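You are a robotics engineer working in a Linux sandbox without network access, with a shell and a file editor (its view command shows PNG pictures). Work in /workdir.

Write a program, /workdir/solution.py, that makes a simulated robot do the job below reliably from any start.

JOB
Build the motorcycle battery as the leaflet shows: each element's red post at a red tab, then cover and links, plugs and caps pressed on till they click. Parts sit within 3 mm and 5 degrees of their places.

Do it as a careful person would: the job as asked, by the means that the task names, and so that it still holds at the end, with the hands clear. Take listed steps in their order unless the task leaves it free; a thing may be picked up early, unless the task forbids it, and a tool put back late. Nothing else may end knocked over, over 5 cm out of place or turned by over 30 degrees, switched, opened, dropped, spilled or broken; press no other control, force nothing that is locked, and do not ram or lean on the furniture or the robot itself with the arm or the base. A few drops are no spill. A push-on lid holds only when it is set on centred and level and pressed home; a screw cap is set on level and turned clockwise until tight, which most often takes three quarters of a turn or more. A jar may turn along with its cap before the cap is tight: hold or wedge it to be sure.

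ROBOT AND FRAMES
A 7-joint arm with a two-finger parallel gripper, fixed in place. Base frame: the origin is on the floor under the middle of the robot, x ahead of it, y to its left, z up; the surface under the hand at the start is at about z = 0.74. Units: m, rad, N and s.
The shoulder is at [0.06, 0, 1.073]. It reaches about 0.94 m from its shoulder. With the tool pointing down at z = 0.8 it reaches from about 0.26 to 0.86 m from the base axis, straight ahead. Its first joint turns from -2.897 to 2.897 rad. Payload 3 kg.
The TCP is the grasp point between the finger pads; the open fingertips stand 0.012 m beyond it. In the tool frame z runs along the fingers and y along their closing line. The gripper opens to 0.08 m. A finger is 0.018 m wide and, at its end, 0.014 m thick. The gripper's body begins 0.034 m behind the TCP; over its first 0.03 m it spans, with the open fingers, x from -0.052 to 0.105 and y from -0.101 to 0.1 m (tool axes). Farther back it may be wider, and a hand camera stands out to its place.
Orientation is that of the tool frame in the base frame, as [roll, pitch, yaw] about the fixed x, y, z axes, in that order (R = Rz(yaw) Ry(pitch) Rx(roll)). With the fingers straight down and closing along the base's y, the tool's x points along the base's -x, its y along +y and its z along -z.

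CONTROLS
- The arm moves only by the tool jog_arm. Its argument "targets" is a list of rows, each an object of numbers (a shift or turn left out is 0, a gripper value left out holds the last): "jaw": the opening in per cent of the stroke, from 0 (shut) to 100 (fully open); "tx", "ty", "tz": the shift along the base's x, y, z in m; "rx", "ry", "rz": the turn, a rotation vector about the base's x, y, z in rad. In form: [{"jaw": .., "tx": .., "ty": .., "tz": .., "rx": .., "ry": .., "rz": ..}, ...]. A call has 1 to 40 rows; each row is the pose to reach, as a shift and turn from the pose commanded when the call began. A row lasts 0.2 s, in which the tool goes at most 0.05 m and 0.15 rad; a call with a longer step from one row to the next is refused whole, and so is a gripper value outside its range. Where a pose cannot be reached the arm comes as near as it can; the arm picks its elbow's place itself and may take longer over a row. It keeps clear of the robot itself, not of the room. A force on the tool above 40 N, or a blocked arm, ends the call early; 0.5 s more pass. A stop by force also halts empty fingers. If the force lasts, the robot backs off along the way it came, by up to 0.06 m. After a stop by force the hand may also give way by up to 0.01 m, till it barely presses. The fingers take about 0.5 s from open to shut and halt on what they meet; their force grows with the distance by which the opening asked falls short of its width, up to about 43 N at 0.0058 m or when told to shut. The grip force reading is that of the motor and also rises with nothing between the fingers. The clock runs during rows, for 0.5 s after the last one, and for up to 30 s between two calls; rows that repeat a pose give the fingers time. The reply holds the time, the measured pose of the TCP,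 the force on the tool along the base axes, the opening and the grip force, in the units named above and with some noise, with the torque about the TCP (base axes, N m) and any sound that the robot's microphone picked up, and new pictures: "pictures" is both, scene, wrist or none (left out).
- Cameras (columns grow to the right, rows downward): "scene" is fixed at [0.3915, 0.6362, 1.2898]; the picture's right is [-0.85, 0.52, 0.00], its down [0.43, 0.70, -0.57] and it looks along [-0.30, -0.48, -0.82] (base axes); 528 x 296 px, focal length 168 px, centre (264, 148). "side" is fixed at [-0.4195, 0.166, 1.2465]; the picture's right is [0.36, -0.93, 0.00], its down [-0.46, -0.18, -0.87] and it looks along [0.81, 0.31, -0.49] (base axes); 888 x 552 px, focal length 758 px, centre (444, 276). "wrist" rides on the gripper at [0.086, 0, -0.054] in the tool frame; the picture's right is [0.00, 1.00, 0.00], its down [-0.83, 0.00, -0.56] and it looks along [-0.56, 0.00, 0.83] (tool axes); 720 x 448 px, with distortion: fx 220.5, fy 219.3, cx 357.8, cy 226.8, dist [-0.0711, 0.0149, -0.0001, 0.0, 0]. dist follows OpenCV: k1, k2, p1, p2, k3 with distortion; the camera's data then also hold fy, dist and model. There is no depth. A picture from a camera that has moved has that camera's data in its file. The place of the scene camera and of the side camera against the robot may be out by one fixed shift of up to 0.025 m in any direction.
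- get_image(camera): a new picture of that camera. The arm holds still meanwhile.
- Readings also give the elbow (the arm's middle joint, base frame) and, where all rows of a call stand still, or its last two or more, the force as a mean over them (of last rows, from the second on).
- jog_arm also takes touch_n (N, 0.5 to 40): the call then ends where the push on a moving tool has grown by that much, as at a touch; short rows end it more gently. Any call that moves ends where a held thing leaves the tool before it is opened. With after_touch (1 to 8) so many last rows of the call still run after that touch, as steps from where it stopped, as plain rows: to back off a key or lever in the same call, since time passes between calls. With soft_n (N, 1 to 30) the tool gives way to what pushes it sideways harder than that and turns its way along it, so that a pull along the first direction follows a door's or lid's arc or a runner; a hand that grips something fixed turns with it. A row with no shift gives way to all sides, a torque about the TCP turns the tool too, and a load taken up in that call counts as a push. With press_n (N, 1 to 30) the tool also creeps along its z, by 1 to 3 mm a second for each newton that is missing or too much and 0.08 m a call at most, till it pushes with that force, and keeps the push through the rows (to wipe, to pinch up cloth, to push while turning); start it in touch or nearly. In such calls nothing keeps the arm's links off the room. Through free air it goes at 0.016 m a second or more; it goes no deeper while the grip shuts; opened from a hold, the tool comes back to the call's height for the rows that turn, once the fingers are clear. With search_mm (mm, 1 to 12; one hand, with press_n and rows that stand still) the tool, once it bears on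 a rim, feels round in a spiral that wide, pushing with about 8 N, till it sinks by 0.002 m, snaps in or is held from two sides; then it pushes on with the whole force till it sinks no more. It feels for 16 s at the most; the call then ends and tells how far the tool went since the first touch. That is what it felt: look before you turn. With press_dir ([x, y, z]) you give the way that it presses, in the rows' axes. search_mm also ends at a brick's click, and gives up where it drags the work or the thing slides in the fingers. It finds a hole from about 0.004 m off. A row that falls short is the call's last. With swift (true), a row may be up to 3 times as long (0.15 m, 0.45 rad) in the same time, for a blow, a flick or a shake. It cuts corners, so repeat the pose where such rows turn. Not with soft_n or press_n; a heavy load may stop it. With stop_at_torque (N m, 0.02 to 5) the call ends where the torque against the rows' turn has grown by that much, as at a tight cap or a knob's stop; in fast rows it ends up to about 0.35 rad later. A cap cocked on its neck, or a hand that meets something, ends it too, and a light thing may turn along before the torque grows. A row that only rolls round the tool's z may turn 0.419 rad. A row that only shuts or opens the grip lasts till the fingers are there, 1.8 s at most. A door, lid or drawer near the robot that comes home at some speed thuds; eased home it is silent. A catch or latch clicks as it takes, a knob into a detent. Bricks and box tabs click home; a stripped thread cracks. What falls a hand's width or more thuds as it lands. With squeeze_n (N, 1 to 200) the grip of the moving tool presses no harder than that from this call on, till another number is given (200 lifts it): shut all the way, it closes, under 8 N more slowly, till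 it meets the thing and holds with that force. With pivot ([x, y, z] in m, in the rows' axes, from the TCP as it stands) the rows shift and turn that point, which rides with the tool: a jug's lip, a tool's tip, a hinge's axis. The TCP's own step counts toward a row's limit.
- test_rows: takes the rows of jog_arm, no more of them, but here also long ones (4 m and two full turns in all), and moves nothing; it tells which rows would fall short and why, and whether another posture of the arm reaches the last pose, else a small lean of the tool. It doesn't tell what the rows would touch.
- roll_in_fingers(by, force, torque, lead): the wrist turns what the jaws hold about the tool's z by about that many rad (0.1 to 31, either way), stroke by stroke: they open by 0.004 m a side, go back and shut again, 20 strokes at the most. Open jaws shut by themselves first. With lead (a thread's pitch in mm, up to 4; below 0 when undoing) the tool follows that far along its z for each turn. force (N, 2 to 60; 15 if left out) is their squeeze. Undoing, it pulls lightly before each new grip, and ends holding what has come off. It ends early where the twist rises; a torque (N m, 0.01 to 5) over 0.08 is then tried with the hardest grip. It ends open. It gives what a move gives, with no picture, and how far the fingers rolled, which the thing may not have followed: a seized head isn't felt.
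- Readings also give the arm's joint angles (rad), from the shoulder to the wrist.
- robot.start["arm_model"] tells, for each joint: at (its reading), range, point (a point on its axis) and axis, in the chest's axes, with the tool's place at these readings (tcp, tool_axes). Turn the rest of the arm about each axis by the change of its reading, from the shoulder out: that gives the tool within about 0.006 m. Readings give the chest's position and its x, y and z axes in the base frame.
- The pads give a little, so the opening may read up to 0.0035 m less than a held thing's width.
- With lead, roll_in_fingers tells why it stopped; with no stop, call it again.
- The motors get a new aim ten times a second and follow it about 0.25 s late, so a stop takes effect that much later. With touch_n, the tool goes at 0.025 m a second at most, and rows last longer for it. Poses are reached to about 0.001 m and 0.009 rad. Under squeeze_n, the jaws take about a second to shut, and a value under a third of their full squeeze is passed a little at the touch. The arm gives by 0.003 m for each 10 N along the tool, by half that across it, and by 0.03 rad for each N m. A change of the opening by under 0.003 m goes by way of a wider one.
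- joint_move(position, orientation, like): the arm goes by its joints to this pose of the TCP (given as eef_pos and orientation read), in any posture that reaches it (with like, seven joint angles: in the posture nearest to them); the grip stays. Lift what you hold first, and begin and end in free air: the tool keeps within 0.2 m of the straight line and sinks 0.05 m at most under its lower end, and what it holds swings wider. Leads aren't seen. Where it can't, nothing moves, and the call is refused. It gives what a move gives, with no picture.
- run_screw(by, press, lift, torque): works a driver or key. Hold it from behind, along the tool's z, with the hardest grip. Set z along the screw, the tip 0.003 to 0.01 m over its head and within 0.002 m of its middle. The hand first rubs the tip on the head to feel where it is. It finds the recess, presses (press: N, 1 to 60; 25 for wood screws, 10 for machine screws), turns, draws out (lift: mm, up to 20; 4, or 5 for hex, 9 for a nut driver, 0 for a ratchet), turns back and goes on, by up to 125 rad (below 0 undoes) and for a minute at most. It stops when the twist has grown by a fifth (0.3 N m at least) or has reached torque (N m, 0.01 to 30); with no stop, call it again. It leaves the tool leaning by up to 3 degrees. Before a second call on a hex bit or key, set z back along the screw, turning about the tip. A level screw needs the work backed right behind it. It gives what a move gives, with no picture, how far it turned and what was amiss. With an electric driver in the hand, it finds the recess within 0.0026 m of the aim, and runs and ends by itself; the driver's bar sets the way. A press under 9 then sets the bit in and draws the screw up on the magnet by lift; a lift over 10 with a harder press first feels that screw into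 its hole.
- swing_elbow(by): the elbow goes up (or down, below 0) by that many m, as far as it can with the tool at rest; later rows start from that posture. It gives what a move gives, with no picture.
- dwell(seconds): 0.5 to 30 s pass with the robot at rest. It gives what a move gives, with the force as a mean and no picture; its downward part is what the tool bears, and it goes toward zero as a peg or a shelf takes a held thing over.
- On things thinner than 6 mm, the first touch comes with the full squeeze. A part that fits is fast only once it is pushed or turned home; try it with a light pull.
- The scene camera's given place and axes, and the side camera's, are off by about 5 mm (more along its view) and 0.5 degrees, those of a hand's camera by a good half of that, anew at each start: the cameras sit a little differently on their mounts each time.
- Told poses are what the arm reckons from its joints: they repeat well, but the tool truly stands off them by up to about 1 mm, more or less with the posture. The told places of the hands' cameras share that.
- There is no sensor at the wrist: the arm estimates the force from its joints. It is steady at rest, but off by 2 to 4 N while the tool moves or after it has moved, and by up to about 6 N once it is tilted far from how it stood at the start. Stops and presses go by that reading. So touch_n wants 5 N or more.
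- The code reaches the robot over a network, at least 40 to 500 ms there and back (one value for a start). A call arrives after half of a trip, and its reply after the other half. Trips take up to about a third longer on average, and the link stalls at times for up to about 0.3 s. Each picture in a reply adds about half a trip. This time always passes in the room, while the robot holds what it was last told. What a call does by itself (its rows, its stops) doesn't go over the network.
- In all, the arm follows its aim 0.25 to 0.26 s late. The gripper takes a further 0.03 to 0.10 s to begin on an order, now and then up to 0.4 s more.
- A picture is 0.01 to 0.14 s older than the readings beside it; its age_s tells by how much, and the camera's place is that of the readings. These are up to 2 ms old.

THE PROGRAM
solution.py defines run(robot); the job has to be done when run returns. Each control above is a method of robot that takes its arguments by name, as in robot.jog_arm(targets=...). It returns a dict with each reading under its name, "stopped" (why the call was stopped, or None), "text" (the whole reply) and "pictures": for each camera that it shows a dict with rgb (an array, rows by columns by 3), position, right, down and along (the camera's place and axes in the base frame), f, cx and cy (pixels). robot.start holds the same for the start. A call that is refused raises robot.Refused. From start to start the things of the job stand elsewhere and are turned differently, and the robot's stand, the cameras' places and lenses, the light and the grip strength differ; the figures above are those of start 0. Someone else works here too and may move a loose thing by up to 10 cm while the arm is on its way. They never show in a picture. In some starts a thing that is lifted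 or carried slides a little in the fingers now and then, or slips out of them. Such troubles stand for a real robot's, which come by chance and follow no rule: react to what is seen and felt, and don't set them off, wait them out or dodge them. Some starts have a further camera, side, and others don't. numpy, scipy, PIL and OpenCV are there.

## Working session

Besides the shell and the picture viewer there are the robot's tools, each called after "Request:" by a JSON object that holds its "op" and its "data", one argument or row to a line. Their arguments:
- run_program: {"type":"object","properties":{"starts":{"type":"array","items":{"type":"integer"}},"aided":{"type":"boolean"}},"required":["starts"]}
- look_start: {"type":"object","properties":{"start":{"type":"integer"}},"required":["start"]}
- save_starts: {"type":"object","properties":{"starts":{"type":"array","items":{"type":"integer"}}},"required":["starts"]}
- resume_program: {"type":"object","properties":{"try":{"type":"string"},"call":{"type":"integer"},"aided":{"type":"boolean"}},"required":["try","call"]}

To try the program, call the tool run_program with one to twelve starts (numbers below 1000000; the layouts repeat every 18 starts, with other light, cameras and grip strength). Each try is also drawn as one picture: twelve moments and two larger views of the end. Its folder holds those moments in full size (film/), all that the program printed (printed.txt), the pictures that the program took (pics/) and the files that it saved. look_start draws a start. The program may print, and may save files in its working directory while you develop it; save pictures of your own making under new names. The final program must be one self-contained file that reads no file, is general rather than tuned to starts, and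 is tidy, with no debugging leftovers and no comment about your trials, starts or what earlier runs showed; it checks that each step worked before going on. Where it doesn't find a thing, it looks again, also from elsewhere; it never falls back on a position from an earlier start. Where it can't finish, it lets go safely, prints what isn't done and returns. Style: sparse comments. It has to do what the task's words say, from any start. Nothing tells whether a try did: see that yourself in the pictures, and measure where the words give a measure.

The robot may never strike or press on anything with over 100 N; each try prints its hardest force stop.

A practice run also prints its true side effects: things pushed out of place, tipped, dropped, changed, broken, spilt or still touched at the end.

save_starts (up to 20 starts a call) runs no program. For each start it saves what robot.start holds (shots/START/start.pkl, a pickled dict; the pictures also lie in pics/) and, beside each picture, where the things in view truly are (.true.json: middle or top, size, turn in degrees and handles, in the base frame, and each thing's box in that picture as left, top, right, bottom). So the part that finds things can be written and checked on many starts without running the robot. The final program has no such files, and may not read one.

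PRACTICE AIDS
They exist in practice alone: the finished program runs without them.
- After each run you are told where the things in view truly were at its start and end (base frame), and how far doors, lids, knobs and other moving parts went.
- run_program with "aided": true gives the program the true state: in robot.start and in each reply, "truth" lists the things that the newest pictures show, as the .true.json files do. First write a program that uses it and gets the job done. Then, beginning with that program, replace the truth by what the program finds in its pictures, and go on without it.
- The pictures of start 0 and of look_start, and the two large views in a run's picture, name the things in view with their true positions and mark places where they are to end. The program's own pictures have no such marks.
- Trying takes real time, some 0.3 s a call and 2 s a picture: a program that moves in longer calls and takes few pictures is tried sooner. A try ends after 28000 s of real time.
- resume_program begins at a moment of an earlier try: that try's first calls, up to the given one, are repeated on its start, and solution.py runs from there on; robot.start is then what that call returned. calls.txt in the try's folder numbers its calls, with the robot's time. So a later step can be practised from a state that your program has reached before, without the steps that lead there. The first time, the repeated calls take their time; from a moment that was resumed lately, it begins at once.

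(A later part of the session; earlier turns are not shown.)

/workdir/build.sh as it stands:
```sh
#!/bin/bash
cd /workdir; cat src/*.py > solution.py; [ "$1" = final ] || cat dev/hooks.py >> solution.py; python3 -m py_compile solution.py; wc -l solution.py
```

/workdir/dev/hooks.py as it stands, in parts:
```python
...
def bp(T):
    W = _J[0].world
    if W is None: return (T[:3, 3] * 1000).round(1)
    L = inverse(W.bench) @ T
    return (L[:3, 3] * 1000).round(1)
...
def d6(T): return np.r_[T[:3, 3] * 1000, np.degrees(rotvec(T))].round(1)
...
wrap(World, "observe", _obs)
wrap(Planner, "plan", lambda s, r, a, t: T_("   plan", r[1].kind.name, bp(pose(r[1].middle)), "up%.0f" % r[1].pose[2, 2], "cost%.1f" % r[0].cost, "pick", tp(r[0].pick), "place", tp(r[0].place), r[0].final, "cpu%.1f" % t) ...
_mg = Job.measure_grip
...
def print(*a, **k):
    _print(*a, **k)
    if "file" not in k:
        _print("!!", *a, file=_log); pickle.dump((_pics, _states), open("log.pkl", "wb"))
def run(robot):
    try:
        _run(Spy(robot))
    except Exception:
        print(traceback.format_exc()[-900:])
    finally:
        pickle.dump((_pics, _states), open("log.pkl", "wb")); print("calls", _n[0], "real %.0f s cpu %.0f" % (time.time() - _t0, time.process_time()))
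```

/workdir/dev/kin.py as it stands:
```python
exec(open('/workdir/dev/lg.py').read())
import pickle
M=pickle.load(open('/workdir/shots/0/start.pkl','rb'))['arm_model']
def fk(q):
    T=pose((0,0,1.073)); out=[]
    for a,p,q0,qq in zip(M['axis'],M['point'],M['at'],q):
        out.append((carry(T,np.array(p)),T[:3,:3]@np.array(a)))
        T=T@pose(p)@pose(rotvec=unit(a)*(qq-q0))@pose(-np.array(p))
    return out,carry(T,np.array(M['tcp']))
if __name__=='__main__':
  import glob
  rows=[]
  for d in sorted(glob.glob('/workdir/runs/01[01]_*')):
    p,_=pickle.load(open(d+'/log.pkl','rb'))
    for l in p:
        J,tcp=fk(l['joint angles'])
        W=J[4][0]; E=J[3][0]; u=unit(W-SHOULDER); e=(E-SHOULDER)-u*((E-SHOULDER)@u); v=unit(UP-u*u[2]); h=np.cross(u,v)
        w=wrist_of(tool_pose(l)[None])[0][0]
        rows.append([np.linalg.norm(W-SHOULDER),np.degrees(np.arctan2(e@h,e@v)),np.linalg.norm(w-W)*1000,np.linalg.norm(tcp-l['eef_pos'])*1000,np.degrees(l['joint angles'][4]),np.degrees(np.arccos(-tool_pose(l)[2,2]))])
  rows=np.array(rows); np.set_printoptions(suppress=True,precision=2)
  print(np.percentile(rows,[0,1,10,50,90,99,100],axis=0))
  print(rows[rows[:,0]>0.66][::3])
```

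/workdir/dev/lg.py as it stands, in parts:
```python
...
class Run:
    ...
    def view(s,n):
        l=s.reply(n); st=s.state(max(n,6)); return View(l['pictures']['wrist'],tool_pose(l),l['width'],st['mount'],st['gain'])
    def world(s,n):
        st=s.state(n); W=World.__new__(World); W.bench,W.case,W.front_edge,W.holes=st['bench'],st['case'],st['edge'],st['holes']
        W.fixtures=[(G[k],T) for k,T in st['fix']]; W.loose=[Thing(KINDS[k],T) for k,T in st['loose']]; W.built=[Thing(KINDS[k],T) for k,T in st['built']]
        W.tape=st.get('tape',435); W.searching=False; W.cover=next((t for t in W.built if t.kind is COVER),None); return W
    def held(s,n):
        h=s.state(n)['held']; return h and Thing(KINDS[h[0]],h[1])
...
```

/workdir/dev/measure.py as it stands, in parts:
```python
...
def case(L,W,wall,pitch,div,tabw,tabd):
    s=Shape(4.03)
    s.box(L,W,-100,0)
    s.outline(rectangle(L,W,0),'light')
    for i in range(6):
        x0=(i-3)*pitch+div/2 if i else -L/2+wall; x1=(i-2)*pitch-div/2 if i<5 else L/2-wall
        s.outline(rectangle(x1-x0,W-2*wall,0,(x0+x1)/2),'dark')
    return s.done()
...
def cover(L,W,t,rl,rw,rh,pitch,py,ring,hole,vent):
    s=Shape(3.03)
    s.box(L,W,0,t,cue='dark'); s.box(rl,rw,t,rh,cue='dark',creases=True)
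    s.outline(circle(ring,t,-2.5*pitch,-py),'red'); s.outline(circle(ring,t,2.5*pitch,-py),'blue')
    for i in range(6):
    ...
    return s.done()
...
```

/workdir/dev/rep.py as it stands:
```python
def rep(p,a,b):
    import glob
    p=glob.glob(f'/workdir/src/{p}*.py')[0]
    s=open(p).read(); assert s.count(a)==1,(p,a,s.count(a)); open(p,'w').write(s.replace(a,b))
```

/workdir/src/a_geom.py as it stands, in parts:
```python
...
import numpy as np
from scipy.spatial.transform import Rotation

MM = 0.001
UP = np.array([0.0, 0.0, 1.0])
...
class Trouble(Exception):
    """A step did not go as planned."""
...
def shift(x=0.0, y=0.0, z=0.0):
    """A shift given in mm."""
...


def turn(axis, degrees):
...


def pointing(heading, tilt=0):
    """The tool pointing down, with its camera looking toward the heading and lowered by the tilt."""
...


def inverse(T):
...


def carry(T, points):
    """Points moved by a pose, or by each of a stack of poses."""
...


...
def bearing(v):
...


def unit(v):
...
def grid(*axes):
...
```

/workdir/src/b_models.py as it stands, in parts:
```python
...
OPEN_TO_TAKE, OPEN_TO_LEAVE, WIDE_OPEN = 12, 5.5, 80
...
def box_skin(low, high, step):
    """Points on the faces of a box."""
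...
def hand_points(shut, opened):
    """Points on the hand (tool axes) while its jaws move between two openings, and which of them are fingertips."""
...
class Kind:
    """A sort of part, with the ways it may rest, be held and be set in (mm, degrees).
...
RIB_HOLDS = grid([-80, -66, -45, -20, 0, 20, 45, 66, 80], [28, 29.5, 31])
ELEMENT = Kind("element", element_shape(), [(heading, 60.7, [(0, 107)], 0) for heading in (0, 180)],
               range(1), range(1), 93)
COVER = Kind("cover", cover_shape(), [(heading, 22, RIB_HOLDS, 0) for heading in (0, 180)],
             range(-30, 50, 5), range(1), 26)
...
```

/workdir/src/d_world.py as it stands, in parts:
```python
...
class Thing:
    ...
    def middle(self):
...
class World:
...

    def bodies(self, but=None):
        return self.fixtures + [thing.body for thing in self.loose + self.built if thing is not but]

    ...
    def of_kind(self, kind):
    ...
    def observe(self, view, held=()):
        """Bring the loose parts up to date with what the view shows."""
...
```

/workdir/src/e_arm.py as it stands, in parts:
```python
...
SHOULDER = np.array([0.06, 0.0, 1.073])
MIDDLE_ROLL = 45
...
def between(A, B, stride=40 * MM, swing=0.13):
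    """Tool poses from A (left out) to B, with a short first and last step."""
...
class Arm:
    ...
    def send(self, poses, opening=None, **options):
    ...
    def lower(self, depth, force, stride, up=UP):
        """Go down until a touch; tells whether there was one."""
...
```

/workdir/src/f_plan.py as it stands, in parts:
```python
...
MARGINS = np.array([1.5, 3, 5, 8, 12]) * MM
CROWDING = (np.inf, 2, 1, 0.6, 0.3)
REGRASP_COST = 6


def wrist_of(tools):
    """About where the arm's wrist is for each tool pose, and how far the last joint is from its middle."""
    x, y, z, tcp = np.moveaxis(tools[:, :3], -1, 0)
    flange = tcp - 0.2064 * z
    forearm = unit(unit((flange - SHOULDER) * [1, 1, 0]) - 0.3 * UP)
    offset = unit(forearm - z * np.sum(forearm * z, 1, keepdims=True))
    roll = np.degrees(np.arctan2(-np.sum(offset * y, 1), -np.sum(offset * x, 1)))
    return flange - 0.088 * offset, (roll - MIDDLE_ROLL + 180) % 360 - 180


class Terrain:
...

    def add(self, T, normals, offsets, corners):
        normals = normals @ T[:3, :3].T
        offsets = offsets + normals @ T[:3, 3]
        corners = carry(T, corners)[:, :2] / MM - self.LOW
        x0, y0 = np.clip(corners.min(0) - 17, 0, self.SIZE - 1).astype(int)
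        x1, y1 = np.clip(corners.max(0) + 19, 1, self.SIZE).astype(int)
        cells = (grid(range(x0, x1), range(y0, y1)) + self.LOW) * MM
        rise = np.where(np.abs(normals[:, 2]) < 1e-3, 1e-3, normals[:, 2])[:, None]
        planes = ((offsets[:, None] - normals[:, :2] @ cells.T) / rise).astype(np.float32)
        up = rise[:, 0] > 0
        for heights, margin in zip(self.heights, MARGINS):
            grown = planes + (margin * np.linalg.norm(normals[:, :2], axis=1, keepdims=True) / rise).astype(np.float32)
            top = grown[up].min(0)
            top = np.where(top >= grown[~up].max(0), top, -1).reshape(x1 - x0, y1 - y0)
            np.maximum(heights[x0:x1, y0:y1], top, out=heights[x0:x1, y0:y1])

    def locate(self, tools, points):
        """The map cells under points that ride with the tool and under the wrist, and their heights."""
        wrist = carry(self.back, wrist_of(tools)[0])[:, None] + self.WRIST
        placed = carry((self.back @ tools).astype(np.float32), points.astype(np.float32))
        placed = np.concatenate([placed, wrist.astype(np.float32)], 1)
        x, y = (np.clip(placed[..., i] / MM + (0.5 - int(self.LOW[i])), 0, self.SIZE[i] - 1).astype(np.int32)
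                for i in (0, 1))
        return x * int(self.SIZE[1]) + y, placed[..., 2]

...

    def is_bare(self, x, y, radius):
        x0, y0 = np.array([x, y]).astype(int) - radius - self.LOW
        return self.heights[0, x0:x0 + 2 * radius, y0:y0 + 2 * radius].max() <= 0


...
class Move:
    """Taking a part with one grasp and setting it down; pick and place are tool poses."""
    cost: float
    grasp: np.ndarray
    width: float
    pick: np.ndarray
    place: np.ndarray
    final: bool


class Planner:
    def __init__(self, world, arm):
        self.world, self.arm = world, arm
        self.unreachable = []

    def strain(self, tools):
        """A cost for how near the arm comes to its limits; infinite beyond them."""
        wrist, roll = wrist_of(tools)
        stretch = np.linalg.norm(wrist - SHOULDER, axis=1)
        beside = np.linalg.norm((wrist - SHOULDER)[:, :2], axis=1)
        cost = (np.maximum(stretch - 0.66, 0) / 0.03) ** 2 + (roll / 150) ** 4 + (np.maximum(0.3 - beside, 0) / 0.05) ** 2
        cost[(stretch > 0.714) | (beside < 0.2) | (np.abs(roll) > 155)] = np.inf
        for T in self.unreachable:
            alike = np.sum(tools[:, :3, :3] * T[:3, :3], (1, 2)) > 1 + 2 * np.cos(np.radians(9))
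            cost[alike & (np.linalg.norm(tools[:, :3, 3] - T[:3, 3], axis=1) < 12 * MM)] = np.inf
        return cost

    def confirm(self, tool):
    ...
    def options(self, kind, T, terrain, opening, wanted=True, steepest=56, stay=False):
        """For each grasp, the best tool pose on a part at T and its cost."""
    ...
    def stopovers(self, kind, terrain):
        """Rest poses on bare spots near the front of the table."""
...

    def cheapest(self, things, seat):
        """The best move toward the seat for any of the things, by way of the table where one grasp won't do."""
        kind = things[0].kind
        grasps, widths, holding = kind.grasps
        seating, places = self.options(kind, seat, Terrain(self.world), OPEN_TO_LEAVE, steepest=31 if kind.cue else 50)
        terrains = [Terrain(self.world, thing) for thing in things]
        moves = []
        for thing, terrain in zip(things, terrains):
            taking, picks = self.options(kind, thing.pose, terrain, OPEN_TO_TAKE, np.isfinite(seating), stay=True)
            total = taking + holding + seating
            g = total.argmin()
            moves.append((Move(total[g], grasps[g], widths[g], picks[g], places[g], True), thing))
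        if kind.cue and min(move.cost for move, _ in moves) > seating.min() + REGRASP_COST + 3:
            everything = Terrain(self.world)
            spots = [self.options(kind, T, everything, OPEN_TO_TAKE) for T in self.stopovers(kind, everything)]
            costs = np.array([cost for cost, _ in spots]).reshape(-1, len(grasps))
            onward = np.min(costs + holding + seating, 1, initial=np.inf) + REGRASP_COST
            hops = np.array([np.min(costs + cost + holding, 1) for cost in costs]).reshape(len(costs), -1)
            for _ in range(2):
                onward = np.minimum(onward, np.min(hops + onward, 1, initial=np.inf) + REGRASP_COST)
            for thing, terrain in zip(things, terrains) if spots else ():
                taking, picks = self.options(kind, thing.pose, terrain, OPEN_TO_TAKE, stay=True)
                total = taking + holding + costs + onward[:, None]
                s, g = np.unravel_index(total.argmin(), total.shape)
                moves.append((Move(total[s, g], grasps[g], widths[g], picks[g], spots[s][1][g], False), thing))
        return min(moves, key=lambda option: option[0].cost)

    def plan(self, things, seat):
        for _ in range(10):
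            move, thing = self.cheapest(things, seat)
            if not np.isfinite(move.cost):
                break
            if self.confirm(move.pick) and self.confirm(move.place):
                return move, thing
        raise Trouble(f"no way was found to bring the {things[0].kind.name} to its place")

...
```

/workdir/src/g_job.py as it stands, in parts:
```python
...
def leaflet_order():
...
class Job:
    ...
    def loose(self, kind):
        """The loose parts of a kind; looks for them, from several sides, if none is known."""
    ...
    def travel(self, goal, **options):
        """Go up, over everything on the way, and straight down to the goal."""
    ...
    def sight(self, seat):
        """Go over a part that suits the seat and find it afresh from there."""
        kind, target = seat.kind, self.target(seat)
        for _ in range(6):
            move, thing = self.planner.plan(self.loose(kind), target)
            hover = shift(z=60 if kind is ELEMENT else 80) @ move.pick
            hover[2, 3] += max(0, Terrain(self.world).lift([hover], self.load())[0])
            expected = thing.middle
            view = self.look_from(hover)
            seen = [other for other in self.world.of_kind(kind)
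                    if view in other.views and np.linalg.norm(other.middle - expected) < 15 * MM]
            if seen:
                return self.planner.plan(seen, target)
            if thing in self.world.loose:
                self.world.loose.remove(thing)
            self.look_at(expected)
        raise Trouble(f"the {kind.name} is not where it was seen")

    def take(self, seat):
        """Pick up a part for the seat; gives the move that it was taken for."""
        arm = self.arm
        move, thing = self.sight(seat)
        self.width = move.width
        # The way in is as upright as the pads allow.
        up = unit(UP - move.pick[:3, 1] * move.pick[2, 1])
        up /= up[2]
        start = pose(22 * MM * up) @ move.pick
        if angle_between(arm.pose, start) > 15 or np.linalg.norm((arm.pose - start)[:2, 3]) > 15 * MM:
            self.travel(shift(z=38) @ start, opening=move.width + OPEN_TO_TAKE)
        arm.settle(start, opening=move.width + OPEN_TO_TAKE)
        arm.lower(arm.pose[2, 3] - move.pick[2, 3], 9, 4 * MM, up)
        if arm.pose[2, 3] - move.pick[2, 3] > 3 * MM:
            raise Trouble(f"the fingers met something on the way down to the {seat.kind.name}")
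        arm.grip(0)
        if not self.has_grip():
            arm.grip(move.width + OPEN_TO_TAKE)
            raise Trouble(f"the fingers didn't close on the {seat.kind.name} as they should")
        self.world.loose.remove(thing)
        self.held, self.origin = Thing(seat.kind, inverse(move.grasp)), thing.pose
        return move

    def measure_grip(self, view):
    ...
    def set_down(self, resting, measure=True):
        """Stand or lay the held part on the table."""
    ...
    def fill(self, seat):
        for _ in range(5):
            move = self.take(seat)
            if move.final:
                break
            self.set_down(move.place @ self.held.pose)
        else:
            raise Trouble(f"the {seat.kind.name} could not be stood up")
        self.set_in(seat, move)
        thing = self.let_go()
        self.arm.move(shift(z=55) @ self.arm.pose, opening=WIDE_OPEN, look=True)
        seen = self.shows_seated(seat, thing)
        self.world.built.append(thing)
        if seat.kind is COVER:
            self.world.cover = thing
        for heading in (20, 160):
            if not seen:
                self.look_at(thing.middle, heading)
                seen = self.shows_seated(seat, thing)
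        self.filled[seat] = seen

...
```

```bash
cd /workdir && cat > /tmp/e1.py <<'EOF'
exec(open('/workdir/dev/rep.py').read())
rep('a_','from scipy.spatial','from scipy.ndimage import grey_dilation\nfrom scipy.spatial')
s=open('src/f_plan.py').read()
a=s.index('def wrist_of'); b=s.index('    def add(self')
s=s[:a]+'''def posture(tools):
    """About where the arm is for each tool pose: the middles of balls that fill its wrist and forearm, the wrist's
    own first, and how far the last joint is from its middle."""
    x, y, z, tcp = np.moveaxis(tools[:, :3], -1, 0)
    flange = tcp - 0.2064 * z
    forearm = unit(unit((flange - SHOULDER) * [1, 1, 0]) - 0.4 * UP)
    offset = unit(forearm - z * np.sum(forearm * z, 1, keepdims=True))
    roll = np.degrees(np.arctan2(-np.sum(offset * y, 1), -np.sum(offset * x, 1)))
    wrist, left = flange - 0.088 * offset, np.cross(offset, z)
    balls = [wrist - back * forearm + aside * left for back, aside in ((0, 0), (0, 0.085), (0.08, 0.07), (0.2, 0))]
    return np.stack(balls + [flange, flange + 0.035 * left], 1), (roll - MIDDLE_ROLL + 180) % 360 - 180


class Terrain:
    """Height maps of the bench, grown sideways by each of the margins. A pose that clears them can rise straight up."""

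    LOW, SIZE = np.array([-650, -520]), np.array([1400, 970])

    def __init__(self, world, *but):
        self.back = inverse(world.bench)
        self.heights = np.zeros((len(MARGINS), *self.SIZE), np.float32)
        for heights, margin in zip(self.heights, MARGINS):
            heights[:, :int(world.front_edge - margin / MM - self.LOW[1])] = -0.1
        for shape, T in world.bodies(but):
            for (normals, offsets, _), corners in zip(shape.solids, shape.corners):
                self.add(self.back @ T, normals, offsets, corners)
        coarse = self.heights[0].reshape(self.SIZE[0] // 10, 10, -1).max(1).reshape(self.SIZE[0] // 10, -1, 10).max(2)
        ball = ARM_RADIUS ** 2 - np.sum((grid(range(-5, 6), range(-5, 6)) * 10 * MM) ** 2, 1).reshape(11, 11)
        self.under_arm = grey_dilation(coarse, footprint=ball > 0, structure=np.sqrt(np.abs(ball)))

'''+s[b:]
a=s.index('    def locate(self'); b=s.index('    def is_bare')
s=s[:a]+'''    def locate(self, placed):
        """The map cells under points of the bench frame."""
        return [np.clip(placed[..., i] / MM + (0.5 - int(self.LOW[i])), 0, self.SIZE[i] - 1).astype(np.int32)
                for i in (0, 1)]

    def gaps(self, poses, points, levels):
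        """For each of the height maps, how far points that ride with each pose are above it."""
        placed = carry((self.back @ poses).astype(np.float32), points.astype(np.float32))
        x, y = self.locate(placed)
        cells = x * int(self.SIZE[1]) + y
        return (placed[..., 2] - heights.take(cells) for heights in levels)

    def headroom(self, tools):
        """How far the wrist and forearm stay above everything."""
        balls = carry(self.back, posture(tools)[0])
        x, y = self.locate(balls)
        return np.min(balls[..., 2] - self.under_arm[x // 10, y // 10], 1)

    def crowding(self, tools, shut, opened):
        """A cost for how near the hand and arm come to things; infinite where they would touch."""
        points, tips = hand_points(shut, opened)
        headroom = self.headroom(tools)
        cost = np.where(headroom > 8 * MM, (np.maximum(35 * MM - headroom, 0) / (12 * MM)) ** 2, np.inf)
        for gap, margin, penalty in zip(self.gaps(tools, points, self.heights), MARGINS, CROWDING):
            cost[np.any(gap < np.where(tips, 0.7 * MM, margin + 2 * MM).astype(np.float32), 1)] += penalty
        return cost

    def lift(self, tools, load, floor=0.0):
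        """How far each tool pose has to rise for the arm, the open hand and its load to pass well over everything."""
        tools, points = np.array(tools), np.vstack([hand_points(0, WIDE_OPEN)[0], load])
        gap, = self.gaps(tools, points, [np.maximum(self.heights[-1], floor)])
        return np.maximum(10 * MM - gap.min(1), 35 * MM - self.headroom(tools))

'''+s[b:]
s=s.replace('REGRASP_COST = 6\n','REGRASP_COST = 6\nARM_RADIUS = 0.055\n')
s=s.replace('''        wrist, roll = wrist_of(tools)
        stretch = np.linalg.norm(wrist - SHOULDER, axis=1)
        beside = np.linalg.norm((wrist - SHOULDER)[:, :2], axis=1)
''','''        balls, roll = posture(tools)
        wrist = balls[:, 0] - SHOULDER
        stretch, beside = np.linalg.norm(wrist, axis=1), np.linalg.norm(wrist[:, :2], axis=1)
''')
a=s.index('    def cheapest'); b=s.index('    def plan(self')
s=s[:a]+'''    def detours(self, things, terrains, seating):
        """For each small part, the best move to a stopover from which a new grasp gets it further."""
        kind, everything = things[0].kind, Terrain(self.world)
        grasps, widths, holding = kind.grasps
        spots = [self.options(kind, T, everything, OPEN_TO_TAKE) for T in self.stopovers(kind, everything)]
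        if not spots:
            return
        costs = np.array([cost for cost, _ in spots])
        onward = np.min(costs + holding + seating, 1) + REGRASP_COST
        hops = np.array([np.min(costs + cost + holding, 1) for cost in costs])
        for _ in range(2):
            onward = np.minimum(onward, np.min(hops + onward, 1) + REGRASP_COST)
        for thing, terrain in zip(things, terrains):
            taking, picks = self.options(kind, thing.pose, terrain, OPEN_TO_TAKE, stay=True)
            total = taking + holding + costs + onward[:, None]
            s, g = np.unravel_index(total.argmin(), total.shape)
            yield Move(total[s, g], thing, grasps[g], widths[g], picks[g], spots[s][1][g], False)

    def hauls(self, cover, terrain, seating):
        """Moves that draw a far cover nearer under two fingertips; at a cost, it may push small parts ahead of it."""
        presses = cover.pose @ COVER_PRESSES
        cost = (1 + presses[:, 2, 2]) * 14 + self.strain(presses) + terrain.crowding(presses, HAUL_SPAN, HAUL_SPAN)
        if np.isinf(cost.min()):
            return
        press, plate = presses[cost.argmin()], box_skin((-104.5, -54.5, 1), (104.5, 54.5, 1), 8) * MM
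        inward = (SHOULDER - cover.middle) * [1, 1, 0]
        for ground, extra in ((terrain, 0), (Terrain(self.world, *self.world.loose), 15)):
            for swing in range(-75, 90, 15):
                steps = np.array([pose(carry(turn("z", swing), unit(inward)) * far * MM) for far in range(10, 110, 10)])
                gap, = ground.gaps(steps @ cover.pose, plate, ground.heights[2:3])
                free = np.cumprod((gap.min(1) > 0) & np.isfinite(ground.crowding(steps @ press, HAUL_SPAN, HAUL_SPAN)))
                for step in steps[1:free.sum()][::-4]:
                    taking = self.options(COVER, step @ cover.pose, terrain, OPEN_TO_TAKE, np.isfinite(seating))[0]
                    onward = min(np.min(taking + COVER.grasps[2] + seating), 50 - 100 * step[:3, 3] @ inward)
                    yield Move(onward + extra + REGRASP_COST, cover, None, HAUL_SPAN, press, step @ press, False)

    def cheapest(self, things, seat):
        """The best move toward the seat for any of the things."""
        kind = things[0].kind
        grasps, widths, holding = kind.grasps
        seating, places = self.options(kind, seat, Terrain(self.world), OPEN_TO_LEAVE, steepest=31 if kind.cue else 50)
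        terrains = [Terrain(self.world, thing) for thing in things]
        moves = []
        for thing, terrain in zip(things, terrains):
            taking, picks = self.options(kind, thing.pose, terrain, OPEN_TO_TAKE, np.isfinite(seating), stay=True)
            total = taking + holding + seating
            g = total.argmin()
            moves.append(Move(total[g], thing, grasps[g], widths[g], picks[g], places[g], True))
        if min(move.cost for move in moves) > seating.min() + REGRASP_COST + 3:
            if kind is COVER:
                moves += self.hauls(things[0], terrains[0], seating)
            elif kind is not ELEMENT:
                moves += self.detours(things, terrains, seating)
        return min(moves, key=lambda move: move.cost)

'''+s[b:]
s=s.replace('''            move, thing = self.cheapest(things, seat)
''','''            move = self.cheapest(things, seat)
''').replace('return move, thing\n','return move\n')
s=s.replace('''    """Taking a part with one grasp and setting it down; pick and place are tool poses."""
    cost: float
''','''    """Taking a part with one grasp, or hauling it with none, and setting it down; pick and place are tool poses."""
    cost: float
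    thing: Thing
''')
open('src/f_plan.py','w').write(s)
rep('d_','''    def bodies(self, but=None):
        return self.fixtures + [thing.body for thing in self.loose + self.built if thing is not but]''','''    def bodies(self, but=()):
        return self.fixtures + [thing.body for thing in self.loose + self.built if thing not in but]''')
rep('b_','ELEMENT = Kind(','''HAUL_SPAN = 60
COVER_PRESSES = np.array([shift(x, y, 15) @ pointing(heading, tilt) @ shift(z=-12) for x, y, heading, tilt
                          in grid(range(-54, 60, 27), (-38, 38), (-90, 90), range(-30, 35, 5))])
ELEMENT = Kind(''')
rep('g_','''            move, thing = self.planner.plan(self.loose(kind), target)
''','''            move = self.planner.plan(self.loose(kind), target)
            thing = move.thing
''')
rep('g_','''    def take(self, seat):
        """Pick up a part for the seat; gives the move that it was taken for."""
        arm = self.arm
        move, thing = self.sight(seat)
''','''    def haul(self, move):
        arm = self.arm
        self.travel(shift(z=25) @ move.pick, opening=move.width)
        arm.lower(35 * MM, 14, 1.5 * MM)
        end = pose(move.place[:3, 3] - move.pick[:3, 3]) @ arm.pose
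        arm.send(between(arm.pose, end, 4 * MM))
        arm.move(shift(z=70) @ arm.pose, opening=WIDE_OPEN, look=True)
        move.thing.pose = move.place @ inverse(move.pick) @ move.thing.pose
        self.world.observe(self.view())

    def take(self, move):
        arm, thing = self.arm, move.thing
''')
rep('g_','on the way down to the {seat.kind.name}','on the way down to the {thing.kind.name}')
rep('g_',"didn't close on the {seat.kind.name}","didn't close on the {thing.kind.name}")
rep('g_','''Thing(seat.kind, inverse(move.grasp)), thing.pose
        return move
''','''Thing(thing.kind, inverse(move.grasp)), thing.pose
''')
rep('g_','''            move = self.take(seat)
            if move.final:
                break
            self.set_down(move.place @ self.held.pose)
        else:
            raise Trouble(f"the {seat.kind.name} could not be stood up")
''','''            move = self.sight(seat)
            if move.grasp is None:
                self.haul(move)
                continue
            self.take(move)
            if move.final:
                break
            self.set_down(move.place @ self.held.pose)
        else:
            raise Trouble(f"the {seat.kind.name} could not be got into a good grip")
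''')
h=open('dev/hooks.py').read()
h=h.replace('r[1].kind.name, bp(pose(r[1].middle)), "up%.0f" % r[1].pose[2, 2], "cost%.1f" % r[0].cost, "pick", tp(r[0].pick), "place", tp(r[0].place), r[0].final','r.thing.kind.name, bp(pose(r.thing.middle)), "up%.0f" % r.thing.pose[2, 2], "cost%.1f" % r.cost, "pick", tp(r.pick), "place", tp(r.place), r.final')
open('dev/hooks.py','w').write(h)
EOF
python3 /tmp/e1.py && sed -i 's/w=wrist_of(tool_pose(l)\[None\])\[0\]\[0\]/w=posture(tool_pose(l)[None])[0][0,0]/' dev/kin.py && cat > dev/tc.py <<'EOF'
exec(open('/workdir/dev/lg.py').read())
import re
class A:
    pose=pose((.4,.4,1))@pointing(90)
    def can_reach(s,*g): return True
def tp(W,T):
    L=inverse(W.bench)@T
    return "%s h%.0f t%.0f" % ((L[:3, 3] * 1000).round(0), bearing(L[:3, 1]) - 90, np.degrees(np.arcsin(-L[2, 0])))
np.set_printoptions(suppress=True)
for name,n in (('011_start6',124),('011_start4',999),('011_start12',999),('012_start8',9),('011_start1',118),('011_start3',118),('011_start2',118)):
    R=Run(name)
    if not R.world(n).of_kind(COVER): n=max(k for k,s in R.states.items() if any(a=='cover' for a,_ in s['loose']))
    W=R.world(n); W.loose=[t for t in W.loose if t.kind is not ELEMENT]; W.built=[Thing(ELEMENT,W.case@s.place) for s in leaflet_order()[:6]]
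    P=Planner(W,A())
    for i in range(4):
        t=time.time(); m=P.cheapest(W.of_kind(COVER),W.case@shift(z=99))
        print(name,d6(inverse(W.bench)@m.thing.pose)[[0,1,5]],'%.1f'%m.cost,tp(W,m.pick),tp(W,m.place),m.final,'room %.0f'%(1000*Terrain(W).headroom(m.pick[None])[0]),'%.1fs'%(time.time()-t))
        if m.final: break
        m.thing.pose=m.place@inverse(m.pick)@m.thing.pose
EOF
python3 dev/tc.py
```

```text
011_start6 [282.9  96.9  -8.3] 13.3 [224.  64.  27.] h82 t15 [216.  25.  27.] h82 t15 False room 43 0.6s
011_start6 [275.8  57.6  -8.3] 7.5 [210.  67.  31.] h-188 t0 [-66.  -0. 130.] h-180 t0 True room 59 0.2s
011_start4 [273.2  78.4  -0.1] 14.9 [219.  36.  26.] h90 t20 [208.   8.  26.] h90 t20 False room 42 0.4s
011_start4 [262.3  50.4  -0.1] 9.0 [196.  51.  29.] h-180 t-5 [-66.  -1. 129.] h-180 t-5 True room 47 0.2s
011_start12 [252.3  79.7   1.1] 13.3 [226.  37.  26.] h-269 t20 [220. -13.  26.] h-269 t20 False room 46 0.4s
011_start12 [246.3  30.1   1.1] 7.5 [180.  29.  30.] h-179 t-5 [-66.   0. 129.] h-180 t-5 True room 48 0.3s
012_start8 [274.9 166.5 -32.8] 24.4 [207. 161.  27.] h57 t15 [196.  62.  27.] h57 t15 False room 52 0.4s
012_start8 [263.5  67.1 -32.8] 3.4 [264.  67.  28.] h-213 t0 [ -0.   0. 127.] h-180 t0 True room 89 0.2s
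011_start1 [258.2 109.1  -5.6] 4.7 [258. 109.  29.] h-186 t-5 [ -0.   0. 129.] h-180 t-5 True room 75 0.2s
011_start3 [249.2 100.4   1.7] 9.1 [183.  98.  29.] h-178 t-5 [-66.   0. 129.] h-180 t-5 True room 53 0.2s
011_start2 [291.4 112.3 -20.8] 6.3 [291. 112.  29.] h-201 t-10 [ -1.   0. 129.] h-180 t-10 True room 70 0.2s
```

```bash
cd /workdir && cat > /tmp/e2.py <<'EOF'
exec(open('/workdir/dev/rep.py').read())
rep('f_','''        self.unreachable = []
''','''        self.unreachable, self.failed = [], []
''')
rep('f_','''        for T in self.unreachable:
            alike = np.sum(tools[:, :3, :3] * T[:3, :3], (1, 2)) > 1 + 2 * np.cos(np.radians(9))
            cost[alike & (np.linalg.norm(tools[:, :3, 3] - T[:3, 3], axis=1) < 12 * MM)] = np.inf
        return cost
''','''        for poses, degrees, radius, penalty in ((self.unreachable, 9, 12, np.inf), (self.failed, 18, 25, 2)):
            for T in poses:
                alike = np.sum(tools[:, :3, :3] * T[:3, :3], (1, 2)) > 1 + 2 * np.cos(np.radians(degrees))
                cost[alike & (np.linalg.norm(tools[:, :3, 3] - T[:3, 3], axis=1) < radius * MM)] += penalty
        return cost
''')
rep('f_','''"""A cost for how near the arm comes to its limits; infinite beyond them."""''','''"""A cost for how near the arm comes to its limits, infinite beyond them, and for poses that have failed."""''')
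rep('g_','''        self.width = move.width
''','''        self.width = move.width
        self.planner.failed.append(move.pick)
''')
rep('g_','''        self.world.loose.remove(thing)
        self.held, self.origin''','''        self.planner.failed.pop()
        self.world.loose.remove(thing)
        self.held, self.origin''')
h=open('dev/hooks.py').read()
h=h.replace('"real %.0f s cpu %.0f" % (time.time() - _t0, time.process_time())','"real %.0f s cpu %.0f mem %d" % (time.time() - _t0, time.process_time(), __import__("resource").getrusage(0).ru_maxrss // 1000)')
open('dev/hooks.py','w').write(h)
EOF
python3 /tmp/e2.py && ./build.sh; free -m
```

```text
1670 solution.py
               total        used        free      shared  buff/cache   available
Mem:            3984         346        3661          13         200        3638
Swap:              0           0           0
```

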